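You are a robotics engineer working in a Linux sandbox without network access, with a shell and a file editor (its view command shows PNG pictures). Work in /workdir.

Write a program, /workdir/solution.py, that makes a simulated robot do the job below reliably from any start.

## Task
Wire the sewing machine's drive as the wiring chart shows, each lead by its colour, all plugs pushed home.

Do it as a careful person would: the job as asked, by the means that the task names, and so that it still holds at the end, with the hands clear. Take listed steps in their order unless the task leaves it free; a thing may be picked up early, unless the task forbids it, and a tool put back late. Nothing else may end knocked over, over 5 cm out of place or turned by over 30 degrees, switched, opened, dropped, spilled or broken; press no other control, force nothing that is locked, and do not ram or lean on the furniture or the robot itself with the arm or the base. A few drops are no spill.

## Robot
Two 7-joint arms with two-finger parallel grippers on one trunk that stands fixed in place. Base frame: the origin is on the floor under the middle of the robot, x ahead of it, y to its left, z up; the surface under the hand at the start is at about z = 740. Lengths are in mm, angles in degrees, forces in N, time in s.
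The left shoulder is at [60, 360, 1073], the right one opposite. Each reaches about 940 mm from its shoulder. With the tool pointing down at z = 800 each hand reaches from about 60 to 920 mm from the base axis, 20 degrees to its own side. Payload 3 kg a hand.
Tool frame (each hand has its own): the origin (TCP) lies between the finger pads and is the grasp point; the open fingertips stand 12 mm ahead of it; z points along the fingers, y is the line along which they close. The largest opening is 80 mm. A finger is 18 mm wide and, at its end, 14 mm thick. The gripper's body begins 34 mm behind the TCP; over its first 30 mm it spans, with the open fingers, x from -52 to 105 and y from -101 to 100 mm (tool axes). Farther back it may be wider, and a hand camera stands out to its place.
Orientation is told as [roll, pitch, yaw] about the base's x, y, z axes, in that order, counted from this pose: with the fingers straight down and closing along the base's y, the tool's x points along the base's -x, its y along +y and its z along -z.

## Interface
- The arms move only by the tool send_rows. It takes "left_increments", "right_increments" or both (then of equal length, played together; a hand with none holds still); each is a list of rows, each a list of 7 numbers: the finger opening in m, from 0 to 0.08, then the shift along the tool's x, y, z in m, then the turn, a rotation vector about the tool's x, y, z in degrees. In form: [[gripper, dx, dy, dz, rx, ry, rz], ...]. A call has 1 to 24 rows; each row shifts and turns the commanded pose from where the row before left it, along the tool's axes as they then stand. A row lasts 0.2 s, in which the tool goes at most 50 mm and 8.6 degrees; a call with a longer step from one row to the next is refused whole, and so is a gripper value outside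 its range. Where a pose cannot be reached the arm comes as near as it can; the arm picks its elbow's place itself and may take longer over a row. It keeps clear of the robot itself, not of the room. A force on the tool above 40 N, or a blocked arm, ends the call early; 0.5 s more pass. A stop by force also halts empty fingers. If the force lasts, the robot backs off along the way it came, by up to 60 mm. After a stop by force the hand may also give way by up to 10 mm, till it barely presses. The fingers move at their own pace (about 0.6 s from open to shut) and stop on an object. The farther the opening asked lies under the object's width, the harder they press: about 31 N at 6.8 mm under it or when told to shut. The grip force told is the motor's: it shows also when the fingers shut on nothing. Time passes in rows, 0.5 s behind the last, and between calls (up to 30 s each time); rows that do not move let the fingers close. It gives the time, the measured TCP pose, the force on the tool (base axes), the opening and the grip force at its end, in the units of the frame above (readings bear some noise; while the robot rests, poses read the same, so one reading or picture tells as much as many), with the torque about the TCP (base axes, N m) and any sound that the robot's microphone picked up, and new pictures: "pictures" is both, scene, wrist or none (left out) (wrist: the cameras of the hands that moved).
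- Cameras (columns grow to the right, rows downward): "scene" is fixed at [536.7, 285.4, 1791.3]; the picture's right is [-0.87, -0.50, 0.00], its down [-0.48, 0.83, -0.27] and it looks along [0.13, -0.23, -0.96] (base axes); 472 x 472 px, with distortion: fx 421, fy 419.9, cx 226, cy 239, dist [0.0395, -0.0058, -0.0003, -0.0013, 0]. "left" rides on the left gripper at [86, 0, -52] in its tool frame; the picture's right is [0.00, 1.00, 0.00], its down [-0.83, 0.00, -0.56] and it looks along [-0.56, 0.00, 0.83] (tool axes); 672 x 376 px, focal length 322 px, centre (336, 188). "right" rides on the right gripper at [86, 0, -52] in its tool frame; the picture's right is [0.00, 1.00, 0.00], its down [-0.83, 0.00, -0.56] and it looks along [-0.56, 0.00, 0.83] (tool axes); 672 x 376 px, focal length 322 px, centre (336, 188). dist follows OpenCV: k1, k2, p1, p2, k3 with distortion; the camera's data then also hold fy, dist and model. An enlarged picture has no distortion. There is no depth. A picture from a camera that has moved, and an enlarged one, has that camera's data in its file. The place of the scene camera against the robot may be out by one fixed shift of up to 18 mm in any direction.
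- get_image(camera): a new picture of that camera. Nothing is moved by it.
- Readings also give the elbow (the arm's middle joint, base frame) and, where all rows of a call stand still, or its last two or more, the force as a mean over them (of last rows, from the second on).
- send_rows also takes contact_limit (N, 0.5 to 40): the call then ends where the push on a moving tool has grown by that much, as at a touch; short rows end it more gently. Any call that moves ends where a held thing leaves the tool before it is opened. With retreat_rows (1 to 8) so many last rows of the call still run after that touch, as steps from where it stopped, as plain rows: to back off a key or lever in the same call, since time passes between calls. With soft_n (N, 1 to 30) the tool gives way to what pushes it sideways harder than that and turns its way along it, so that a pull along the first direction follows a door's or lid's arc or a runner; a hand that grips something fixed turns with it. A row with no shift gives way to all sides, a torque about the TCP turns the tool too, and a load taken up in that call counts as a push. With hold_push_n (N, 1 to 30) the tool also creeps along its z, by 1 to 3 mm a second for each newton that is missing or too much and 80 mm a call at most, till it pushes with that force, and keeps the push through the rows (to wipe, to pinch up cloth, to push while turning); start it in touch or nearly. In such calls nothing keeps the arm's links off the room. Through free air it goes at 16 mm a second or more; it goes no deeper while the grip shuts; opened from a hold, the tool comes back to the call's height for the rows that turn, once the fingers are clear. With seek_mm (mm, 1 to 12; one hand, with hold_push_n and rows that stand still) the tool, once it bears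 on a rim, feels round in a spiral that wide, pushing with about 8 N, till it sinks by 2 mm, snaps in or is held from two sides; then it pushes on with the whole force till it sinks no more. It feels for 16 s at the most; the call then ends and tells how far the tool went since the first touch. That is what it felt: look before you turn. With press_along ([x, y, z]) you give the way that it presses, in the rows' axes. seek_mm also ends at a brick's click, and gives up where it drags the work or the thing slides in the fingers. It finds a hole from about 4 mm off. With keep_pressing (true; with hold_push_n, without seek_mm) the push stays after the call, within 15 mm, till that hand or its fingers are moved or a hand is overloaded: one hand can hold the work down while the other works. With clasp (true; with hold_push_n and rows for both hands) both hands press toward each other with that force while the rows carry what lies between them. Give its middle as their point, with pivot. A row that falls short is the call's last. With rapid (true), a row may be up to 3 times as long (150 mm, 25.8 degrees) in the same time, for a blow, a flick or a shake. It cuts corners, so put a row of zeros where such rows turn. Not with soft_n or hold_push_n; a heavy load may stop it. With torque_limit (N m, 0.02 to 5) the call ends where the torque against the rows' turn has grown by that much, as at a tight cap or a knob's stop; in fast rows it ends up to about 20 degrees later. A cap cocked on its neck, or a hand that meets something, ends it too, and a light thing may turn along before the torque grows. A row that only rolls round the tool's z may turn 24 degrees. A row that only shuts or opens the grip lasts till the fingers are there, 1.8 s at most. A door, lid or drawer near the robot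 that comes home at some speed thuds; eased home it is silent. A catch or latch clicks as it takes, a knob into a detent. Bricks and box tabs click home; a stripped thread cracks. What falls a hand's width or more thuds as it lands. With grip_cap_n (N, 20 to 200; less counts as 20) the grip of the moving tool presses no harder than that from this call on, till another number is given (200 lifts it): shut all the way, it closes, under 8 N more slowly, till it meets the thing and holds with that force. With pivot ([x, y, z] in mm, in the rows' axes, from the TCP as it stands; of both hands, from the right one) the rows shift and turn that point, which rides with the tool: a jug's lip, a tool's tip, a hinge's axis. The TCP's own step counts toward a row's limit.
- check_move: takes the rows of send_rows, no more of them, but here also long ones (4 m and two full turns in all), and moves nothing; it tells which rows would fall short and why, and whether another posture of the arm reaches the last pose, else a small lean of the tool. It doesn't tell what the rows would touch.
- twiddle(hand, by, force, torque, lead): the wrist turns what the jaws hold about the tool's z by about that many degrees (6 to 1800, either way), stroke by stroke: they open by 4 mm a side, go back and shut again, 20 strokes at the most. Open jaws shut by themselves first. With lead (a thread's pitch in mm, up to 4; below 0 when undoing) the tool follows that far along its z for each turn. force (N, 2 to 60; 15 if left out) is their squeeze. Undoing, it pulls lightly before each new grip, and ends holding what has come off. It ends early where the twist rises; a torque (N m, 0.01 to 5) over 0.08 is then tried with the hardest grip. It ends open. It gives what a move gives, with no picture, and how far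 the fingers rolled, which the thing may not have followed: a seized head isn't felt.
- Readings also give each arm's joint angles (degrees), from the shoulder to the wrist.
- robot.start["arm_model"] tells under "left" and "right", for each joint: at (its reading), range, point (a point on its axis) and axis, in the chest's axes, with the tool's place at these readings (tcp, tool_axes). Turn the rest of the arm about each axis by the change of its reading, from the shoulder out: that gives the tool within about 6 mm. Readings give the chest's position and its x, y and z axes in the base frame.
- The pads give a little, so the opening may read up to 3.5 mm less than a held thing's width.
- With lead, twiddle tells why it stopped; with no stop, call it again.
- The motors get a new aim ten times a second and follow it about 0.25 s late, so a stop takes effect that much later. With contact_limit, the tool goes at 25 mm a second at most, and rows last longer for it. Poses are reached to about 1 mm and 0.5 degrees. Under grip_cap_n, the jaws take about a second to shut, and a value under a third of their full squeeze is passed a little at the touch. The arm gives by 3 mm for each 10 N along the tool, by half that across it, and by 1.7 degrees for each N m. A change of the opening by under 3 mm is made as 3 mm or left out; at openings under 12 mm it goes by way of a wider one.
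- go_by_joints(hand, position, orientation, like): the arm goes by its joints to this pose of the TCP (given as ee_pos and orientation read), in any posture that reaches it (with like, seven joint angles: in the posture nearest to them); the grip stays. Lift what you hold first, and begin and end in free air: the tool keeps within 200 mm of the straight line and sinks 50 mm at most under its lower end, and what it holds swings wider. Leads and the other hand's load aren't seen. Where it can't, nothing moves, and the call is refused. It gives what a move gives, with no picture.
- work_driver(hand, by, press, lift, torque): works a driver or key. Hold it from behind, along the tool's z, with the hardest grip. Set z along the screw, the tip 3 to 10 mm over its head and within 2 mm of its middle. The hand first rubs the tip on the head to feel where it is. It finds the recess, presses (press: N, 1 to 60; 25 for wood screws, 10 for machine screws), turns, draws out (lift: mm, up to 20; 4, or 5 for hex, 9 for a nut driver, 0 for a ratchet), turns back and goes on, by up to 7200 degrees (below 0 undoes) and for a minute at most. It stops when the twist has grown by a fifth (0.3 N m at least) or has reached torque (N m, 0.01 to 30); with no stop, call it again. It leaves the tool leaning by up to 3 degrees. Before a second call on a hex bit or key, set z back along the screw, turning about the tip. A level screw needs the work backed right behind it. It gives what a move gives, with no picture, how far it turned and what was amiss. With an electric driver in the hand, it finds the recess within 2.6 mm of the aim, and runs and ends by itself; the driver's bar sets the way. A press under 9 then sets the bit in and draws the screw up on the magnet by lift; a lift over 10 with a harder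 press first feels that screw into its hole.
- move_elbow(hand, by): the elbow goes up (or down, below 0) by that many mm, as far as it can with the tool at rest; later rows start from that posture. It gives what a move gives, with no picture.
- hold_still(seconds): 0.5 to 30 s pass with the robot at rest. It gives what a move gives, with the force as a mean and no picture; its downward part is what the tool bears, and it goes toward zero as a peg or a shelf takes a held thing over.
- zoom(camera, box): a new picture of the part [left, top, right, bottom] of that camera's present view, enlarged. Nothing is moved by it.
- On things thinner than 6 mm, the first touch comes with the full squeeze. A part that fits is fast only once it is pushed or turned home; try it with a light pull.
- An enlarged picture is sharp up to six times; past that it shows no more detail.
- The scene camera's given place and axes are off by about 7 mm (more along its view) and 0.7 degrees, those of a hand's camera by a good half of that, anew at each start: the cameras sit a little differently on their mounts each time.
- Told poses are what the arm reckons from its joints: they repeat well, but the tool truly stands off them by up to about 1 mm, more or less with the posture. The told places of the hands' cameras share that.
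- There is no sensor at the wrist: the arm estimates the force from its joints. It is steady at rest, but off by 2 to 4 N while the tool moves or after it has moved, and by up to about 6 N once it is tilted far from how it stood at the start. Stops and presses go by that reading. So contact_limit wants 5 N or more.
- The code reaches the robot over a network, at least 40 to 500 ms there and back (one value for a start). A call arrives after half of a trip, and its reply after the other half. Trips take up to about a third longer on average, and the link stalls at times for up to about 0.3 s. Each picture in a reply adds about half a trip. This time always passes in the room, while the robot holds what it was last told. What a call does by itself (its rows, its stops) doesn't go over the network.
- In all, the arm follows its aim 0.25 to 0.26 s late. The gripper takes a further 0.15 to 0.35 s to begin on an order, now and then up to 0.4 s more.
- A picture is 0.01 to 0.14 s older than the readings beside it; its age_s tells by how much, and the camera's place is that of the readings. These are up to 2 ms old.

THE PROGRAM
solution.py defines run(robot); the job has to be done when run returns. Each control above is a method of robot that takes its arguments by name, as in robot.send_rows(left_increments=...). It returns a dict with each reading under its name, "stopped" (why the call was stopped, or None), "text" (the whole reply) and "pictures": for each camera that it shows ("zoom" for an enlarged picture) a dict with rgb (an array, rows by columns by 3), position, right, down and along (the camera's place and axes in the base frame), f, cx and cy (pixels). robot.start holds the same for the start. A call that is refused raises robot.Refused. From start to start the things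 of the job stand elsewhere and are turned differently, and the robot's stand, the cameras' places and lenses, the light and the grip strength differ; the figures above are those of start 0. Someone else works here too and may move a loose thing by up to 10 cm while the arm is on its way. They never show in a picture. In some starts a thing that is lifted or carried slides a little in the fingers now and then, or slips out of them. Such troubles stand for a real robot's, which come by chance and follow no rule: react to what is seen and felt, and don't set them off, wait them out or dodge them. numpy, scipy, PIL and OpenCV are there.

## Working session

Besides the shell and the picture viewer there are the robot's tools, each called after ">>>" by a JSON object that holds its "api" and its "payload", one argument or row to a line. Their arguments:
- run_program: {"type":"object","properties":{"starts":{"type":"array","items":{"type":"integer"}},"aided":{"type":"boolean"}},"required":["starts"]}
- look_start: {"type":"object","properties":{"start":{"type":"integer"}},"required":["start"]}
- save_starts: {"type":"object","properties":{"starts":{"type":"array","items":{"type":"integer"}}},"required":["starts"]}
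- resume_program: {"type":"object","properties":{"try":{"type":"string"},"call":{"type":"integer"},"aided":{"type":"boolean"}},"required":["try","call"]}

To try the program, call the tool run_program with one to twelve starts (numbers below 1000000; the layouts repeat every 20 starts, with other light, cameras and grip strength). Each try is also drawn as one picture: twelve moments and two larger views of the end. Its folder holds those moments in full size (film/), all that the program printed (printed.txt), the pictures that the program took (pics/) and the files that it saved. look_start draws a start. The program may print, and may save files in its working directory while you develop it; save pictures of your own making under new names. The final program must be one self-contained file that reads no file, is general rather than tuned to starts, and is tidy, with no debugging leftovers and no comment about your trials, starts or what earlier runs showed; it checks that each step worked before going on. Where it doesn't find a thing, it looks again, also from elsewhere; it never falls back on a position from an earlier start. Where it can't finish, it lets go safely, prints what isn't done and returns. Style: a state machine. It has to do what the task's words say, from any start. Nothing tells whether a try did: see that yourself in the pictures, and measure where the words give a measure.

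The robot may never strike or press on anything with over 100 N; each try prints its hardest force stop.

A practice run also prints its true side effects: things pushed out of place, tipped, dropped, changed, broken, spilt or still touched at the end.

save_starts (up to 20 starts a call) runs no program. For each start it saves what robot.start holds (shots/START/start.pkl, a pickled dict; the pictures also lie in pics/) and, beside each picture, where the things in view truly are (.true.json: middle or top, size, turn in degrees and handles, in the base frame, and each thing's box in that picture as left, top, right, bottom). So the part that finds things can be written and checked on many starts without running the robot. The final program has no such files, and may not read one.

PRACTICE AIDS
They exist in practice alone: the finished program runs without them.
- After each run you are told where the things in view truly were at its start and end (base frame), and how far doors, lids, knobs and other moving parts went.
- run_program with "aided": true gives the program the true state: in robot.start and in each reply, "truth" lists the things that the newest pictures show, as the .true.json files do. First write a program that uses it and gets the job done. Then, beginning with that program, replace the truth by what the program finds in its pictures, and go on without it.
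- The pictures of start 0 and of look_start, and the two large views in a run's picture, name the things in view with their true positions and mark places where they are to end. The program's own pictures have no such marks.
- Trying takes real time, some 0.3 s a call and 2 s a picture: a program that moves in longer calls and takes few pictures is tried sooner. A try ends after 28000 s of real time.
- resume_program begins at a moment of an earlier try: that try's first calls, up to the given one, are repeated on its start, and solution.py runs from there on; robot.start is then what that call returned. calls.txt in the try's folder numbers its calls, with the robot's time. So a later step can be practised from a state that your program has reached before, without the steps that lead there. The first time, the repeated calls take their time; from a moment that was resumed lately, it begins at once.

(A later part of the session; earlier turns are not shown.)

```bash
cd /workdir && cat b.sh && wc -l solution.py src/*.py && sed -n 1,330p solution.py
```

```text
#!/bin/bash
cd /workdir
if [ "$1" = final ]; then cat src/p[0-9]*.py > solution.py; else cat src/p[0-9]*.py dev/dbg.py > solution.py; for x in "$@"; do echo "$x" >> solution.py; done; fi
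python -m py_compile solution.py && wc -l solution.py
  1565 solution.py
    69 src/p0_head.py
    76 src/p1_arm.py
   252 src/p2_hand.py
   136 src/p3_sockets.py
   209 src/p4_plugs.py
   242 src/p5_plan.py
   581 src/p6_job.py
  3130 total
"""Wires the sewing machine's drive: every lead from the control unit to the unit that the chart names.

The class Job is the state machine. Each hand serves the units on its own side and works by its own camera:

    survey -> look -> follow_cords -> choose -> approach -> straddle -> take
    take -> carry -> touch_face -> enter -> push_home -> rise -> look      a plug that is held squarely from behind
    take -> move_aside, topple or tug -> ... -> rise -> look               a plug that has first to be laid better
    look -> change_hands -> check -> finish                                when no plug is left

A step that fails raises Trouble, which leads by recover to a new look.
Lengths are in mm, angles in degrees and forces in N, in the base frame unless told otherwise.
"""
import itertools
import math
from collections import Counter
from contextlib import suppress
from dataclasses import dataclass, replace

import cv2
import numpy as np
from scipy.ndimage import percentile_filter
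from scipy.optimize import least_squares
from scipy.spatial.transform import Rotation as Rot

# The wiring chart: each lead's colour, its kind of plug, and its sockets on the control unit and on the other unit.
CHART = {
    'yellow': ('flat', '1', 'encoder'),
    'red': ('thick', '2', 'power'),
    'green': ('flat', '3', 'treadle'),
    'black': ('thin', '4', 'lifter'),
    'blue': ('flat', '5', 'panel'),
    'white': ('thin', '6', 'lamp'),
}
SOCKET_KINDS = {name: kind for kind, *names in CHART.values() for name in names}
# The other units' sockets from the control unit outward, to its left (1) and to its right (-1).
UNIT_SOCKETS = {1: ('encoder', 'power', 'treadle'), -1: ('panel', 'lifter', 'lamp')}

TABLE = 740.0
TABLE_BOX = (np.array([-1e4, -1e4, 0]), np.array([1e4, 1e4, TABLE]))
SOCKET_HEIGHT = 34.0
X, Y, Z = np.eye(3)
FINGERS_DOWN = np.diag([-1.0, 1.0, -1.0])
CAMERA_IN_TOOL = np.array([86.0, 0.0, -52.0])


class Trouble(Exception):
    """A step could not be done."""


def tool_axes(yaw, lean):
    """The tool's axes with the fingers leaning from straight down toward the direction yaw."""
    return Rot.from_euler('yz', [-lean, yaw], degrees=True).as_matrix() @ FINGERS_DOWN


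def heading(yaw):
    """The level unit vector in the direction yaw."""
    return np.array([math.cos(math.radians(yaw)), math.sin(math.radians(yaw)), 0.0])


def wrap(angle):
    """The same angle between -180 and 180."""
    return (angle + 180) % 360 - 180


def grid(*ranges):
    """All combinations of some values, one in each row."""
    return np.array(list(itertools.product(*ranges)), float)


def ramp(value, low, high):
    """0 at low and 1 at high, straight in between and level beyond."""
    return np.clip((value - low) / (high - low), 0, 1)


# ---- The arms ----

def turn(axis, angle):
    """Rotation matrices about one axis, for an array of angles in radians."""
    return Rot.from_rotvec(np.multiply.outer(np.atleast_1d(angle), axis)).as_matrix()


def angle_about(axis, a, b):
    """The turn about the axis that brings a round to b."""
    return np.arctan2(np.cross(a, b) @ axis, np.sum(a * b, -1) - (a @ axis) * (b @ axis))


def two_turns(w1, w2, a, b, sign):
    """Angles (t1, t2) with turn(w1, t1) @ turn(w2, t2) @ a = b, for axes at right angles."""
    c1, c2 = b @ w1, a @ w2
    with np.errstate(invalid='ignore'):
        c3 = sign * np.sqrt(np.sum(a * a, -1) - c1 ** 2 - c2 ** 2)
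    mid = c1[:, None] * w1 + c2[:, None] * w2 + c3[:, None] * np.cross(w1, w2)
    return angle_about(w1, mid, b), angle_about(w2, a, mid)


class Arm:
    """Kinematics of one arm, from the model that the robot tells."""

    def __init__(self, start, hand):
        model, chest = start['arm_model'][hand], np.array(start['chest position'])
        self.at, self.range = np.array(model['at']), np.array(model['range'])
        self.point, self.tcp = np.array(model['point']) + chest, np.array(model['tcp']) + chest
        self.axis = np.array(model['axis'])
        self.axis /= np.linalg.norm(self.axis, axis=1)[:, None]
        self.tool = Rot.from_matrix(np.array(model['tool_axes']).T).as_matrix()

    def forward(self, q):
        """For postures q (n, 7): the TCPs, the tool axes and a point on every joint."""
        q = np.radians(np.atleast_2d(q) - self.at)
        R, t, joints = np.tile(np.eye(3), (len(q), 1, 1)), np.zeros((len(q), 3)), []
        for point, axis, angle in zip(self.point, self.axis, q.T):
            joints.append(R @ point + t)
            R = R @ turn(axis, angle)
            t = joints[-1] - R @ point
        return R @ self.tcp + t, R @ self.tool, np.stack(joints, 1)

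    def postures(self, p, R):
        """A dense sample of the postures within the joint ranges that reach the pose."""
        w, shoulder, elbow, wrist = self.axis, self.point[0], self.point[3], self.point[4]
        t7 = np.radians(np.arange(*self.range[6], 2.0) - self.at[6])
        R7 = R @ self.tool.T
        R6 = R7 @ turn(w[6], -t7)
        reach = p + R7 @ (self.point[6] - self.tcp) + R6 @ (wrist - self.point[6]) - shoulder
        upper, fore = (v - w[3] * (v @ w[3]) for v in (shoulder - elbow, wrist - elbow))
        cos = (upper @ upper + fore @ fore - np.sum(reach ** 2, 1)) / (2 * np.linalg.norm(upper) * np.linalg.norm(fore))
        ok = np.abs(cos) < 1
        t7, R6, reach = t7[ok], R6[ok], reach[ok]
        if not ok.any():
            return np.zeros((0, 7))
        bend = angle_about(w[3], fore, upper)
        t4 = bend - np.sign(bend) * np.arccos(cos[ok])
        back = turn(w[3], -t4) @ (shoulder - elbow) + elbow - wrist
        found = []
        for wrist_side in (1, -1):
            t5, t6 = np.nan_to_num(two_turns(w[4], w[5], -np.einsum('nji,nj->ni', R6, reach), back, wrist_side), nan=9.0)
            R3 = R6 @ (turn(w[3], t4) @ turn(w[4], t5) @ turn(w[5], t6)).transpose(0, 2, 1)
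            for shoulder_side in (1, -1):
                t1, t2 = np.nan_to_num(two_turns(w[0], w[1], np.tile(w[2], (len(R3), 1)), R3 @ w[2], shoulder_side))
                t3 = angle_about(w[2], w[1], (turn(w[0], t1) @ turn(w[1], t2)).transpose(0, 2, 1) @ R3 @ w[1])
                found.append(np.degrees([t1, t2, t3, t4, t5, t6, t7]).T[t5 != 9.0] + self.at)
        middle = self.range.mean(1)
        q = (np.vstack(found) - middle + 180) % 360 - 180 + middle
        return q[np.all((q > self.range[:, 0]) & (q < self.range[:, 1]), 1)]


@dataclass
class View:
    """A picture with its camera; the columns of axes are the picture's right, down and along."""
    rgb: np.ndarray
    place: np.ndarray
    axes: np.ndarray
    focal: float
    centre: np.ndarray

    def project(self, points):
        """The pixels at which points are seen."""
        local = (points - self.place) @ self.axes
        return self.centre + self.focal * local[..., :2] / np.maximum(local[..., 2:], 1.0)

    def sample(self, image, points):
        """The image's values at a two-dimensional array of points; nan outside the picture."""
        return sample(image, self.project(points))

    def remounted(self, mount):
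        """The same picture with its camera shifted and turned in its own axes."""
        return replace(self, place=self.place + self.axes @ mount[:3],
                       axes=self.axes @ Rot.from_rotvec(mount[3:], degrees=True).as_matrix())


def sample(image, pixels):
    """The image's values at a two-dimensional array of pixels; nan outside it."""
    return cv2.remap(image, pixels.astype(np.float32), None, cv2.INTER_LINEAR, borderValue=(np.nan,) * 4)


def hand_outline(opening):
    """Points on the hand's fingers, body, rear box and camera, in the tool's axes."""
    finger = np.vstack([grid([-9, 9], opening / 2 + np.array([0, 0.5, 1]) * thickness, [z])
                        for z, thickness in ((12, 15), (0, 17), (-12, 21), (-24, 26))])
    return np.vstack([
        finger, finger * [1, -1, 1],
        grid([-13, 0, 13], np.linspace(-101, 101, 13), [-34]),
        grid([-22, 22], np.linspace(-101, 101, 13), [-46]),
        grid([-32, 32], np.linspace(-101, 101, 5), [-100]),
        grid([-52], [-17, 17], [-45, -88]),
        grid([91], [-22, -11, 0, 11, 22], [-47]),
        grid([108], [-22, -11, 0, 11, 22], [-70])])


def clearance(points, boxes):
    """How far points stand outside the nearest of some boxes, each given by two corners."""
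    return np.min([np.maximum(low - points, points - high).max(-1) for low, high in boxes], 0)


# The force that bends the arm back by a millimetre as it pushes toward the units.
STIFFNESS = 3.3


class Hand:
    """One arm with its gripper and its camera."""

    def __init__(self, robot, name):
        self.robot, self.name = robot, name
        self.side = 1 if name == 'left' else -1
        self.arm = Arm(robot.start, name)
        self.opening = 80.0
        self.mount = np.zeros(6)
        self.bench = None
        self.heard = set()
        self.read(robot.start)
        self.rest = self.force

    def read(self, reply, aim=None):
        """Takes the readings of a reply and tells whether the hand got to its aim, from which further rows count."""
        self.tcp = np.array(reply[self.name + '_ee_pos'])
        self.axes = Rot.from_euler('xyz', reply[self.name + '_orientation'], degrees=True).as_matrix() @ FINGERS_DOWN
        self.joints = np.array(reply[self.name + '_joint angles'])
        self.width, self.force = reply[self.name + '_grip_width'], np.array(reply[self.name + '_ft_force'])
        self.stopped = reply['stopped'] or ''
        self.heard |= set(reply['text'].partition('heard:')[2].partition('\n')[0].replace(',', ' ').split())
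        miss = np.inf if aim is None or self.stopped else np.linalg.norm(aim[0] - self.tcp)
        self.aim = aim if miss < 14 else (self.tcp, self.axes)
        return miss < 2.5

    def rows(self, point, axes, step):
        """The arguments for a straight move from the present aim."""
        start, first = self.aim
        spin = Rot.from_matrix(first.T @ axes).as_rotvec(degrees=True)
        count = min(24, math.ceil(max(np.linalg.norm(point - start) / step, np.linalg.norm(spin) / 6, 1)))
        on_the_way = first @ Rot.from_rotvec(np.outer(np.arange(count) / count, spin), degrees=True).as_matrix()
        rows = [[self.opening / 1000, *((point - start) @ now / count / 1000), *(spin / count)] for now in on_the_way]
        return {self.name + '_increments': np.array(rows).tolist()}

    def line(self, point, axes=None, step=30.0, **options):
        """Goes straight to a pose near by, and tells whether it got there."""
        axes = self.aim[1] if axes is None else axes
        return self.read(self.robot.send_rows(**self.rows(point, axes, step), **options), (point, axes))

    def shift(self, by, **options):
        """Goes straight on from the present aim."""
        return self.line(self.aim[0] + by, **options)

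    def grip(self, opening):
        """Sets the fingers' opening."""
        self.opening = opening
        self.shift(np.zeros(3))

    def shut(self, width):
        """Shuts the fingers slowly down to the width of what they should meet, and then with all their force."""
        self.opening = 0
        for _ in range(4):
            openings = [*np.arange(self.width - 4, width - 4, -4.0).tolist(), 0]
            rows = [[opening / 1000, 0, 0, 0, 0, 0, 0] for opening in openings]
            self.read(self.robot.send_rows(**{self.name + '_increments': rows}), self.aim)
            if 'left the tool' not in self.stopped:
                break
        if self.stopped:
            raise Trouble(f'the {self.name} fingers were stopped as they shut')

    def feel(self, point, axes=None):
        """Goes slowly to a pose where nothing should be in the way, and no cord should hold the hand back."""
        axes = self.aim[1] if axes is None else axes
        if 'fall short' in self.robot.check_move(**self.rows(point, axes, 20))['text']:
            self.shift(max(0, TABLE + 60 - self.tcp[2]) * Z, step=5, contact_limit=10)
            self.travel(np.maximum(point, [-np.inf, -np.inf, TABLE + 60]), axes, slack=35)
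        for step, limit in (20, 10), (3, 7):
            if self.line(point, axes, step, contact_limit=limit):
                return
            self.aim = self.tcp, self.axes
        raise Trouble(f'the {self.name} hand is held up at {np.round(self.tcp)}')

    def push(self, force, speed):
        """Goes toward the units until the push has grown by a force, and eases off there."""
        self.line(np.r_[self.aim[0][0] + 24 * speed, self.tcp[1:]], step=speed, contact_limit=force)

    def press(self, force, farthest):
        """Presses toward the units, giving way sideways, and wiggling once the force is reached.

        A plug snaps a little short of its seat, so after a snap the push goes on till it is harder than any before it.
        """
        wiggles, hardest = [Z, -Z, -Z, Z, Y, -Y, -Y, Y], 12
        for _ in range(26):
            load, snapped = self.force - self.rest, 'snap' in self.heard
            if snapped:
                force, farthest = min(force, hardest + 8), min(farthest, self.tcp[0] + 4)
            else:
                hardest = max(hardest, -load[0])
            ahead = np.clip((force + load[0]) / STIFFNESS, -1, 2.5)
            if self.tcp[0] > farthest or not wiggles or (snapped and ahead <= 0.6):
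                break
            self.shift(ahead * X + (np.clip(load / 6, -1, 1) * (Y + Z) if ahead > 0.6 else 1.2 * wiggles.pop(0)))
            if self.stopped:
                return
        self.shift(min(0, (self.force - self.rest)[0] + 5) / STIFFNESS * X)

    def seek(self, force):
        """Feels round for a hole in the units' faces and presses into it."""
        still = {self.name + '_increments': [[self.opening / 1000, 0, 0, 0, 0, 0, 0]] * 6}
        self.read(self.robot.send_rows(**still, hold_push_n=force, press_along=(X @ self.aim[1]).tolist(), seek_mm=4))
        if not self.stopped:
            self.push(2, speed=0.4)

    def look(self):
        """A new picture, with the camera as it truly sits."""
        shot = self.robot.get_image(camera=self.name)['pictures'][self.name]
        axes = Rot.from_matrix(np.array([shot['right'], shot['down'], shot['along']]).T).as_matrix()
        view = View(shot['rgb'], np.array(shot['position']), axes, shot['f'], np.array([shot['cx'], shot['cy']]))
        return view.remounted(self.mount)

    def strain(self, q):
        """How awkward postures are: near joint limits, with the elbow low or inward, or twisted."""
        margin = np.minimum(q - self.arm.range[:, 0], self.arm.range[:, 1] - q)
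        elbow = self.arm.forward(q)[2][:, 3]
        return (np.sum(3 * np.exp(-margin / 4), 1) + (np.maximum(0, 1250 - elbow[:, 2]) / 120) ** 2
                + (np.maximum(0, 170 - self.side * elbow[:, 1]) / 80) ** 2
                + np.abs(q[:, 4]) / 120 + 5 * (np.abs(q[:, 2]) > 115))

    def ease(self, point, axes):
        """The strain of the best posture for a pose."""
        options = self.arm.postures(point, axes)
        return self.strain(options).min() if len(options) else np.inf

    def route(self, first, last, slack, arch=0.0, depth=2):
        """Postures that lead on to the last one with the TCP within slack of a straight or arched way."""
        share = np.linspace(0, 1, 13)[:, None]
        tcp, axes, _ = self.arm.forward(first + share * (last - first))
        straight = tcp[0] + share * (tcp[-1] - tcp[0])
        if depth and (arch or np.linalg.norm(tcp - straight, axis=1).max() > slack):
            options = self.arm.postures(straight[6] + arch * (Z - X / 2), axes[6])
            if len(options):
                via = options[np.argmin(self.strain(options) + np.linalg.norm(options - (first + last) / 2, axis=1) / 15)]
```

```bash
cd /workdir && cat dev/replay.py && cat dev/lib.py | head -60 && ls runs | tail -30
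```

```text
# replay(run, call): a Job as it stood at the overview taken at that call
exec(open('/workdir/dev/lib.py').read())
class Fake:
    Refused = KeyError
    def __init__(s, run):
        s.start = dict(pickle.load(open('/workdir/shots/0/start.pkl', 'rb')), **pickle.load(open(f'/workdir/runs/{run}/model.pk', 'rb')))
def looks(run):
    out = []
    for l in open(f'/workdir/runs/{run}/log.txt'):
        if ' pic ' in l and l.split()[3].endswith('_look'): out.append((int(l.split()[1][1:]), f'/workdir/runs/{run}/{l.split()[3]}.pkl'))
    return out
def job_at(run, call):
    v = load([f for c, f in looks(run) if c <= call][-1]); e = v.extra
    j = Job(Fake(run))
    if e['hand'] == 'left': j.hand, j.other = j.other, j.hand
    j.sockets[j.hand] = e['sockets']; j.bench = j.hand.bench = Bench(np.mean([e['sockets'][n] for n in '123456'], 0)); j.bench.seated = e['seated']
    j.overview = v; j.maps = colour_maps(v, j.bench.area)
    return j
def P(j, p): return '%s d%.0f y%.0f %.0f° m%.2f' % (p.colour, j.bench.face - p.x, p.y - j.bench.middle, p.yaw, p.match)
def G(g): return g and '%s sk%.0f ln%.0f op%.0f run%.0f yaw%.0f c%.1f' % (g.hold, g.skew, g.lean, g.opening, g.run_in, wrap(g.yaw), g.cost)
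if __name__ == '__main__' and sys.argv[0].endswith('replay.py'):
    for a in sys.argv[1:]:
        run, call = a.split(':'); j = job_at(run.replace('_', '_start'), int(call)); j.plugs = [p for c in filter(j.vacant, CHART) for p in j.loose_plugs(c)]; nxt = j.follow_cords(); best = j.best_plan()
        print(a, nxt.__name__, 'best', best and (P(j, best.grasp.plug), G(best.grasp), best.socket))
        if best and best.grasp.hold == 'cord': print('    tug', [(round(j.bench.face - g.x), round(g.y - j.bench.middle), round(float(g.cost), 1)) for g in [best.grasp] + best.clutter.tugs(best.grasp, j.anchors(best.grasp.plug.colour))[:2]])
        if os.environ.get('V'):
          for rank, plug, socket in sorted(j.tasks(), key=lambda t: t[0]):
              c = Clutter(j.bench, j.overview, j.maps, j.plugs, plug)
              print('   %.0f' % rank, P(j, plug), socket, [(len(gs), G(gs[0]), round(float(j.hand.ease(*gs[0].pose())), 1)) for gs in map(c.grasps, ('behind', 'body', 'cord')) if gs])
import pickle, glob, json, time, sys, os
for _f in sorted(glob.glob('/workdir/src/p[0-9]*.py')): exec(compile(open(_f).read(), _f, 'exec'))
np.set_printoptions(precision=1, suppress=True, linewidth=200)
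def load(f):
    d = pickle.load(open(f, 'rb'))
    v = View(*[d[k] for k in ('rgb', 'place', 'axes', 'focal', 'centre')]); v.extra = d
    return v
def mont(ims, cols, out='/workdir/v/m.png', labels=None):
    h = max(i.shape[0] for i in ims); w = max(i.shape[1] for i in ims)
    W = np.zeros((h * ((len(ims) + cols - 1) // cols), w * cols, 3), np.uint8)
    for k, i in enumerate(ims):
        i = np.nan_to_num(i)
        if i.ndim == 2: i = np.dstack([i] * 3)
        i = np.ascontiguousarray(np.clip(i, 0, 255).astype(np.uint8))
        if labels: cv2.putText(i, str(labels[k]), (3, 14), cv2.FONT_HERSHEY_SIMPLEX, 0.5, (255, 0, 255), 1)
        W[k // cols * h:k // cols * h + i.shape[0], k % cols * w:k % cols * w + i.shape[1]] = i
    cv2.imwrite(out, W[..., ::-1])
036_start30
037_start44
038_start30
039_start30
040_start30
041_start30
042_start41
042_start42
042_start43
042_start46
042_start47
042_start48
042_start49
042_start50
042_start51
042_start57
042_start58
042_start64
043_start53
043_start54
043_start55
043_start56
043_start59
043_start60
043_start65
043_start66
043_start70
043_start72
043_start78
043_start84
```

```bash
cd /workdir && sed -n 330,760p solution.py
```

```text
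                via = options[np.argmin(self.strain(options) + np.linalg.norm(options - (first + last) / 2, axis=1) / 15)]
                return self.route(first, via, slack, 0, depth - 1) + self.route(via, last, slack, 0, depth - 1)
        return [last]

    def is_clear(self, way, reach):
        """Whether hand and wrist stay clear on a way, and the TCP and the camera within reach of straight lines."""
        q = np.vstack([np.linspace(a, b, 20) for a, b in zip(way, way[1:])])
        tcp, axes, joints = self.arm.forward(q)
        outline = tcp[:, None] + hand_outline(self.opening) @ axes.transpose(0, 2, 1)
        obstacles = self.bench.obstacles() if self.bench else [TABLE_BOX]
        room = np.minimum(clearance(outline, obstacles).min(1), clearance(joints[:, 3:], obstacles[:4]).min(1) - 70)
        ends = np.stack([tcp, tcp + axes @ CAMERA_IN_TOOL], 1)
        stray = np.linalg.norm(ends[:, None] - np.linspace(ends[0], ends[-1], 30), axis=3).min(1).max()
        low_enough = tcp[:, 2].min() > min(tcp[0, 2], tcp[-1, 2], TABLE + 100) - 12
        return room.min() > min(20, room[0] - 3, room[-1] - 3) and stray < reach and low_enough

    def ways(self, point, axes, slack, onward):
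        """Clear ways to a pose, as lists of postures, the best first."""
        goals = self.arm.postures(point, axes)
        later = self.arm.postures(onward, axes) if onward is not None else []
        if not len(goals):
            return
        cost = self.strain(goals) + np.linalg.norm(goals - self.joints, axis=1) / 200
        if len(later):
            cost += np.min(self.strain(later) + np.linalg.norm(goals[:, None] - later, axis=2) / 15, 1)
        distinct = []
        for index in np.argsort(cost):
            if all(np.linalg.norm(goals[index] - goals[other]) > 40 for other in distinct):
                distinct.append(index)
        for index, arch in sorted(itertools.product(distinct[:12], (0, 40, 100)), key=lambda c: cost[c[0]] + c[1] / 80):
            way = self.route(self.joints, goals[index], slack, arch)
            if self.is_clear([self.joints] + way, 2 * slack + 1.2 * arch):
                yield way

    def hop(self, point, axes, posture):
        """Goes by the joints to a pose, and tells whether it got there."""
        angles = Rot.from_matrix(axes @ FINGERS_DOWN).as_euler('xyz', degrees=True)
        reply = self.robot.go_by_joints(hand=self.name, position=point.tolist(), orientation=angles.tolist(),
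                                        like=posture.tolist())
        return self.read(reply, (point, axes))

    def travel(self, point, axes, slack=70.0, onward=None):
        """Goes through free air to a pose, in a posture that leaves room to move on from there, or to a given point."""
        for attempt in range(4):
            way = next(itertools.islice(self.ways(point, axes, slack, onward), attempt, None), None)
            if way is None:
                break
            tcps, frames, _ = self.arm.forward(np.array(way))
            tcps[-1], frames[-1] = point, axes
            try:
                if all(self.hop(*stage) for stage in zip(tcps, frames, way)):
                    return
            except self.robot.Refused:
                continue
            if self.stopped:
                break
        raise Trouble(f'the {self.name} hand has no free way to {np.round(point)}')

    def aim_camera(self, place, yaw, lean):
        """Takes the camera to a place."""
        axes = tool_axes(yaw, lean)
        self.travel(place - axes @ CAMERA_IN_TOOL, axes)

    def park(self):
        """Takes the hand up and out of the other one's way."""
        self.travel(np.array([350.0, 480.0 * self.side, TABLE + 340]), FINGERS_DOWN)


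# ---- Finding the sockets ----

def beside(image, outlines, gap, count=1):
    """The image's values just inside and just outside a batch of outlines that run clockwise in the picture."""
    along = np.diff(outlines, axis=1)[:, :, None]
    inward = along[..., ::-1] * [-1, 1] / (np.linalg.norm(along, axis=-1, keepdims=True) + 1e-9)
    on = outlines[:, :-1, None] + along * ((np.arange(count) + 0.5) / count)[:, None]
    return [sample(image, (on + side * gap * inward).reshape(len(outlines), -1, 2)) for side in (1, -1)]


def climb(score, start, steps, rounds=5):
    """The parameters near start with the highest score, by ever finer grids; score takes a batch."""
    best, steps = np.array(start, float), np.array(steps, float)
    around = grid(*[range(-2, 3)] * len(best))
    for _ in range(rounds):
        scores = score(best + around * steps)
        best = best + around[np.argmax(scores)] * steps
        steps *= 0.5
    return best, scores.max()


def log_picture(view, blur=0.7):
    """A picture's logarithm, in which contrasts don't depend on the light."""
    return np.log(cv2.GaussianBlur(view.rgb.astype(np.float32), (0, 0), blur) + 12)


# The outline of a dark finger pad at the full opening, in the axes of a camera that sits as it should.
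PAD = np.array([[51, 55.1, 97.4], [51, 40.0, 87.0], [51, 38.8, 84.9], [51, 30.4, 98.7], [40, 30.3, 97.9],
                [40, 33.6, 100.3], [40, 34.6, 98.9], [40, 37.0, 102.9], [40, 41.3, 104.7], [40, 45.8, 101.8]])


def camera_shift(view):
    """How far the camera sits off its told place, in its own axes, from where it sees the open fingers."""
    grey = log_picture(view).mean(2)

    def score(shifts, gap):
        pads = [view.place + (pad - shifts[:, None]) @ view.axes.T for pad in (PAD * [-1, 1, 1], PAD[::-1])]
        sides = [beside(grey, view.project(pad), gap, 5) for pad in pads]
        return np.mean([np.clip(np.nan_to_num(outer - inner), -0.2, 0.8) for inner, outer in sides], (0, 2))

    shifts = grid(np.arange(-10, 10.1, 1), np.arange(-10, 10.1, 1), np.arange(-16, 16.1, 2))
    return climb(lambda batch: score(batch, 1.0), shifts[np.argmax(score(shifts, 3.0))], [0.5, 0.5, 1.0])


def ring(width, height, square):
    """A closed outline across the x axis: a rectangle or an ellipse."""
    angles = np.radians(np.arange(0, 361, 45))
    across = np.stack([np.cos(angles), np.sin(angles)], 1)
    across = np.round(across) if square else across * 1.05
    return np.column_stack([np.zeros(len(angles)), across * [width / 2, height / 2]])


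HOLES = {'flat': ring(13, 9.5, True), 'thick': ring(10.6, 10.6, False), 'thin': ring(6.6, 6.6, False)}
CONTROL_PITCH = 39.0


def hole_score(view, grey, kind, centres):
    """How much darker it is inside a socket's outline than on its rim or outside, all the way round."""
    outlines = view.project(centres[:, None] + HOLES[kind])
    inner, outer = beside(grey, outlines, 1.6, 2)
    rim = beside(grey, outlines, 0.0, 2)[0]
    contrast = np.clip(np.nan_to_num(np.maximum(rim, outer) - inner), -0.5, 1.2)
    return contrast.mean(1) - contrast.std(1)


def find_control_unit(view):
    """The middle of the control unit's six sockets, and how well they match."""
    grey, steps = log_picture(view).mean(2), 30
    ys = np.arange(-450, 450, CONTROL_PITCH / steps)
    best = (None, -np.inf)
    for x in np.arange(view.place[0] + 120, view.place[0] + 560, 2.0):
        line = np.column_stack([np.full(len(ys), x), ys, np.full(len(ys), TABLE + SOCKET_HEIGHT)])
        scores = {kind: hole_score(view, grey, kind, line) for kind in HOLES}
        match = np.mean([np.roll(scores[SOCKET_KINDS[str(index + 1)]], index * steps) for index in range(6)], 0)
        if match.max() > best[1]:
            best = (line[np.argmax(match)] - 2.5 * CONTROL_PITCH * Y, match.max())
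    return best


def sight_holes(view, face):
    """The sockets that a picture shows on the plane of the units' faces: (y, kind, pixel) for each."""
    grey, kinds = log_picture(view).mean(2), list(HOLES)
    reach = 0.93 * np.linalg.norm([face - view.place[0], view.place[2] - TABLE - SOCKET_HEIGHT])
    centres = grid([face], view.place[1] + np.arange(-reach, reach, 0.7),
                   TABLE + SOCKET_HEIGHT + np.arange(-6, 6.1, 0.75))
    scores = np.array([hole_score(view, grey, kind, centres) for kind in kinds])
    found = []
    while scores.max() > 0.18:
        index, place = np.unravel_index(np.argmax(scores), scores.shape)
        kind, near = kinds[index], centres[place]
        off, _ = climb(lambda batch: hole_score(view, grey, kind, near + batch @ [Y, Z]), [0, 0], [0.3, 0.3], 3)
        if abs(near[1] - view.place[1]) < reach - 8:
            found.append((near[1] + off[0], kind, view.project(near + off @ [Y, Z])))
        scores[:, np.abs(centres[:, 1] - near[1]) < 20] = 0
    return found


def name_sockets(sightings, middle, side):
    """Rough y of the sockets by name: the control unit's by number, the others by their order and shape."""
    ys = {str(number): middle[1] + (3.5 - number) * CONTROL_PITCH for number in range(1, 7)}
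    reached = 3 * CONTROL_PITCH
    for name in UNIT_SOCKETS[side]:
        beyond = [side * (y - middle[1]) for y, kind, _ in sightings if kind == SOCKET_KINDS[name]]
        beyond = [distance for distance in beyond if reached + 30 < distance < reached + 135]
        if not beyond:
            raise Trouble(f'the socket {name} is not seen')
        reached = np.median([distance for distance in beyond if distance < min(beyond) + 15])
        ys[name] = middle[1] + side * reached
    return ys


def locate_sockets(wide, close, shift, middle, side):
    """The sockets' places by name and the camera's mount, fitted together to a wide and some close pictures."""
    mount = np.r_[shift, 0, 0, 0]
    views = [wide] + close
    sightings = [sight_holes(view.remounted(mount), middle[0]) for view in views]
    ys = name_sockets(sum(sightings[1:], []), middle, side)
    seen = [(view, index, pixel) for view, holes in zip(views, sightings) for y, _, pixel in holes
            for index, rough in enumerate(ys.values()) if abs(y - rough) < 12]
    pads = PAD.mean(0) * [0, 1, 1]
    start = np.r_[mount, middle[0], middle[2], list(ys.values())]

    def misfit(x):
        pads_seen = x[:3] + Rot.from_rotvec(x[3:6], degrees=True).apply(pads - shift)
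        errors = [(pads_seen - pads) * 2, x[3:6], (x - start)[8:] / 100]
        for view, index, pixel in seen:
            socket, true = np.array([x[6], x[8 + index], x[7]]), view.remounted(x[:6])
            errors.append((true.project(socket) - pixel) * ((socket - true.place) @ true.axes[:, 2]) / true.focal)
        return np.concatenate(errors)

    fit = least_squares(misfit, start, loss='soft_l1', f_scale=0.4)
    if len(seen) < 12 or np.percentile(np.abs(fit.fun), 90) > 1.0:
        raise Trouble('the pictures of the sockets disagree')
    return {name: np.array([fit.x[6], y, fit.x[7]]) for name, y in zip(ys, fit.x[8:])}, fit.x[:6]


# ---- Finding the plugs ----

# A plug's own axes: the origin in the middle of its body, x toward its metal tip, z up.
BODY_SIZES = {'flat': (17.0, 14.0), 'thick': (18.0, 18.0), 'thin': (13.0, 13.0)}
TIP_LENGTHS = {'flat': 12.0, 'thick': 12.0, 'thin': 9.0}
BODY_END = 14.0
SLEEVE_END = -25.0
CORD_HEIGHT = TABLE + 6
CORD_LENGTH = 490.0
HUES = {'red': (1.0, -0.5, -0.5), 'yellow': (0.7, 0.4, -1.0), 'green': (-0.7, 0.8, -0.1), 'blue': (-0.8, -0.15, 1.0)}


@dataclass
class Plug:
    """A plug as it lies on the table, or as it stands out of a socket.

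    match tells how well it fits the picture. One with no match is a stand-in at the place where a cord goes out of
    sight; unseen is then the length of cord that is left from there to the real plug.
    """
    colour: str
    x: float
    y: float
    yaw: float
    match: float = 0.0
    seated: bool = False
    unseen: float = 0.0

    @property
    def kind(self):
        return CHART[self.colour][0]

    @property
    def width(self):
        return BODY_SIZES[self.kind][0]

    @property
    def pose(self):
        return np.array([self.x, self.y, self.yaw])

    @property
    def middle(self):
        return np.array([self.x, self.y, TABLE + (SOCKET_HEIGHT if self.seated else BODY_SIZES[self.kind][1] / 2)])

    def body(self, inset=0.0):
        """Points round both ends of the body, in the plug's axes."""
        width, height = BODY_SIZES[self.kind]
        end = ring(width - 2 * inset, height - 2 * inset, self.kind == 'flat')
        return np.vstack([end + (BODY_END - inset) * X, end - (BODY_END - inset) * X])

    def placed(self, points, poses=None):
        """Points of the plug's axes in the base frame, for its own pose or for a batch of (x, y, yaw)."""
        if poses is None:
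            return self.placed(points, self.pose[None])[0]
        origins = np.column_stack([poses[:, :2], np.full(len(poses), self.middle[2])])
        return origins[:, None] + points @ turn(Z, np.radians(poses[:, 2])).transpose(0, 2, 1)

    def distance(self, points):
        """How far points lie outside the plug, seen from above."""
        offset = points[..., :2] - self.middle[:2]
        along, aside = offset @ heading(self.yaw)[:2], np.abs(offset @ heading(self.yaw + 90)[:2])
        half = self.width / 2 - (0 if self.kind == 'flat' else 0.7)
        parts = (-BODY_END, BODY_END, half), (0, BODY_END + TIP_LENGTHS[self.kind], half - 3), (SLEEVE_END, 0, 3.5)
        gaps = [np.maximum(np.maximum(back - along, along - front), aside - side) for back, front, side in parts]
        return np.min(gaps, 0).astype(np.float32)

    def contour(self, view):
        """The points of the body that make its outline in a picture, clockwise and closed."""
        points = self.body()
        hull = cv2.convexHull(view.project(self.placed(points)).astype(np.float32), returnPoints=False)[:, 0]
        return points[np.r_[hull, hull[0]]]


def table_grid(low, high, step, height):
    """Evenly spaced points at one height over a rectangle of the table."""
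    xs, ys = np.meshgrid(np.arange(low[0], high[0], step), np.arange(low[1], high[1], step), indexing='ij')
    return np.dstack([xs, ys, np.full_like(xs, height)])


def colour_maps(view, area):
    """For each lead's colour, how much every pixel has of it, judged against the bare table round it."""
    picture = log_picture(view, 0.6)
    bare = view.sample(picture, table_grid(*area, 3.0, TABLE)).reshape(-1, 3)
    picture -= np.nanmedian(bare, 0)
    light = picture.mean(2)
    tint = picture - light[..., None]
    strength = np.linalg.norm(tint, axis=2)
    maps = {'all': picture}
    for colour, hue in HUES.items():
        hue = np.array(hue, np.float32) - np.mean(hue, dtype=np.float32)
        agreement = tint @ hue / np.linalg.norm(hue) / (strength + 1e-6)
        maps[colour] = ramp(agreement, 0.80, 0.90) * ramp(strength, 0.12, 0.36)
    grey = 1 - ramp(strength, 0.14, 0.28)
    small = cv2.resize(light, None, fx=0.2, fy=0.2, interpolation=cv2.INTER_AREA)
    around = np.maximum(cv2.resize(percentile_filter(small, 72, 21), light.shape[::-1]), -0.25)
    maps['black'] = grey * ramp(around - light, 0.35, 0.70)
    maps['white'] = grey * ramp(light - around, 0.02, 0.18)
    return maps


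def along_contour(view, image, plug, poses, gap):
    """An image's values inside and outside a plug's outline for a batch of poses, and each sample's share of it."""
    outlines = view.project(plug.placed(plug.contour(view), poses))
    shares = np.repeat(np.linalg.norm(np.diff(outlines[0], axis=0), axis=1), 4)
    return *beside(image, outlines, gap, 4), shares / shares.sum()


def plug_score(view, maps, plug, poses):
    """How well poses of a plug fit a picture: a body of its colour, and a black sleeve and a cord behind it."""
    def at(name, points):
        return np.nan_to_num(view.sample(maps[name], plug.placed(np.array(points, float), poses))).mean(1)

    own, half = plug.colour, plug.width / 2
    scale = view.focal / np.linalg.norm(plug.middle - view.place)
    inner, outer, shares = along_contour(view, maps[own], plug, poses, 2.0 * scale)
    if own == 'white':
        inner = np.fmax(inner, along_contour(view, maps[own], plug, poses, 4.5 * scale)[0])
    edge = np.nan_to_num(inner - outer) @ shares
    filled = at(own, grid([-8, -4, 0, 5, 10], [-half / 2, 0, half / 2], [3]))
    sleeve = at('black', [[-21, 0, 0], [-22.5, 0, 0], [-19, 0, 1]])
    cord = np.max([at(own, [[-29, aside, -2], [-32, aside * 1.3, -2]]) for aside in (-2, 0, 2)], 0)
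    cord -= at(own, grid([-28, -31], [-8, 8], [0]))
    tip = 1 - at(own if own != 'white' else 'black', grid([21, 24, 27], [0], [1]))
    return edge * (0.15 + 0.35 * filled + 0.25 * sleeve + 0.15 * cord + 0.1 * tip)


def edge_score(view, picture, plug, poses):
    """How sharply the picture changes across a plug's outline."""
    inner, outer, shares = along_contour(view, picture, plug, poses, 0.9)
    return np.tanh(np.linalg.norm(np.nan_to_num(inner - outer), axis=-1) / 0.5) @ shares


def fit_plug(view, maps, plug, steps=(1.5, 1.5, 5.0)):
    """The pose near a guess at which a plug fits best, first by its colours, then by its edges too."""
    def score(poses):
        return plug_score(view, maps, plug, poses) + sharp * edge_score(view, maps['all'], plug, poses)

    pose = plug.pose
    for sharp in (0, 1):
        pose, _ = climb(score, pose, np.array(steps) / (1 + 2 * sharp), 3)
        plug = Plug(plug.colour, pose[0], pose[1], wrap(pose[2]))
    return replace(plug, match=plug_score(view, maps, plug, pose[None])[0])


def find_plugs(view, maps, area, colour):
    """The plugs of one colour that lie on an area of the table, the clearest first."""
    points = table_grid(*area, 1.0, TABLE + 8)
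    disc = cv2.getStructuringElement(cv2.MORPH_ELLIPSE, (13, 13)).astype(np.float32)
    solid = cv2.filter2D(np.nan_to_num(view.sample(maps[colour], points)), -1, disc / disc.sum())
    solid += cv2.GaussianBlur(solid, (0, 0), 6) - 1.5 * cv2.blur(solid, (71, 71))
    found = []
    for _ in range(8):
        row, column = np.unravel_index(np.argmax(solid), solid.shape)
        if solid[row, column] < 0.5:
            break
        cv2.circle(solid, (column, row), 14, 0, -1)
        x, y, _ = points[row, column]
        tries = []
        for yaw in range(-180, 180, 20):
            poses = grid(x + np.arange(-6, 7, 2), y + np.arange(-6, 7, 2), [yaw - 5, yaw + 5])
            scores = plug_score(view, maps, Plug(colour, x, y, yaw), poses)
            tries.append(Plug(colour, *poses[np.argmax(scores)], scores.max()))
        found.append(fit_plug(view, maps, max(tries, key=lambda plug: plug.match)))
    plugs = []
    for plug in sorted(found, key=lambda plug: -plug.match):
        if plug.match > 0.25 and all(np.linalg.norm(plug.middle - other.middle) > 13 for other in plugs):
            plugs.append(plug)
    return plugs


def moved(poses, ahead, aside=0.0):
    """Poses (x, y, yaw) shifted along and across their own headings."""
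    x, y, yaw = poses.T
    cos, sin = np.cos(np.radians(yaw)), np.sin(np.radians(yaw))
    return np.column_stack([x + ahead * cos - aside * sin, y + ahead * sin + aside * cos, yaw])


def trace_cord(view, colour_map, area, plug, steps):
    """Poses 8 mm apart along a plug's cord, as far as it is seen on the table, each heading toward the plug."""
    ray = plug.placed(SLEEVE_END * X[None])[0] - view.place
    poses = [np.r_[(view.place + ray * (CORD_HEIGHT - view.place[2]) / ray[2])[:2], plug.yaw]]
    bends = np.arange(-40, 41, 5)
    while len(poses) < steps:
        tries = poses[-1] + np.outer(bends, Z)
        behind = np.stack([moved(tries, -back) for back in range(2, 17)], 1) * [1, 1, 0] + CORD_HEIGHT * Z
        seen = np.nan_to_num(view.sample(colour_map, behind)) * np.all(behind[..., :2] > area[0], 2)
        scores = seen.mean(1) - np.abs(bends) / 300
        if scores.max() < 0.2:
            break
        poses.append(moved(tries[[np.argmax(scores)]], -8.0)[0])
    return np.array(poses)


def plug_at_end(view, maps, colour, cord):
    """The plug at the end of a traced cord, or a stand-in for it if none is seen there."""
    for plug in find_plugs(view, maps, cord[-1, :2] + [[-70], [70]], colour):
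        if np.linalg.norm(cord[-8:, :2] - plug.placed(SLEEVE_END * X[None])[:, :2], axis=1).min() < 20:
            return plug
    return Plug(colour, *moved(cord[-1:] + 180 * Z, -SLEEVE_END)[0], unseen=max(0, CORD_LENGTH - 8 * len(cord)))


def fit_seated(view, maps, colour, socket):
    """The plug that best fits a picture as standing straight out of a socket, home or not."""
    plug = Plug(colour, socket[0] - BODY_END, socket[1], 0.0, seated=True)
    poses = plug.pose + grid(np.arange(-12, 4.1, 0.5), np.arange(-2, 2.1), [-6, 0, 6])
    matches = plug_score(view, maps, plug, poses)
    best = np.argmax(matches + edge_score(view, maps['all'], plug, poses))
    return Plug(colour, *poses[best], matches[best], True)


# ---- Planning grasps ----

# A plug goes into its socket with the fingers leaning so far, and holding it so far behind its middle.
LEAN, HOLD_BACK = 30.0, 9.0
LEANS = (10.0, 22.0, LEAN)
# How far a plug may be taken from the socket that holds the other end of its lead.
CORD_REACH = 400.0
# At this distance from the units the hand has room to take a plug however it lies.
FAR_ENOUGH = 105.0
# Nearer than this, a plug gets out of reach once others are seated over it.
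TOO_NEAR = 80.0


def grasp_height(lean):
    """The TCP's height at which the fingertips just clear the table."""
    return TABLE + 0.5 + 12 * np.cos(np.radians(lean)) + 9 * np.sin(np.radians(lean))
```

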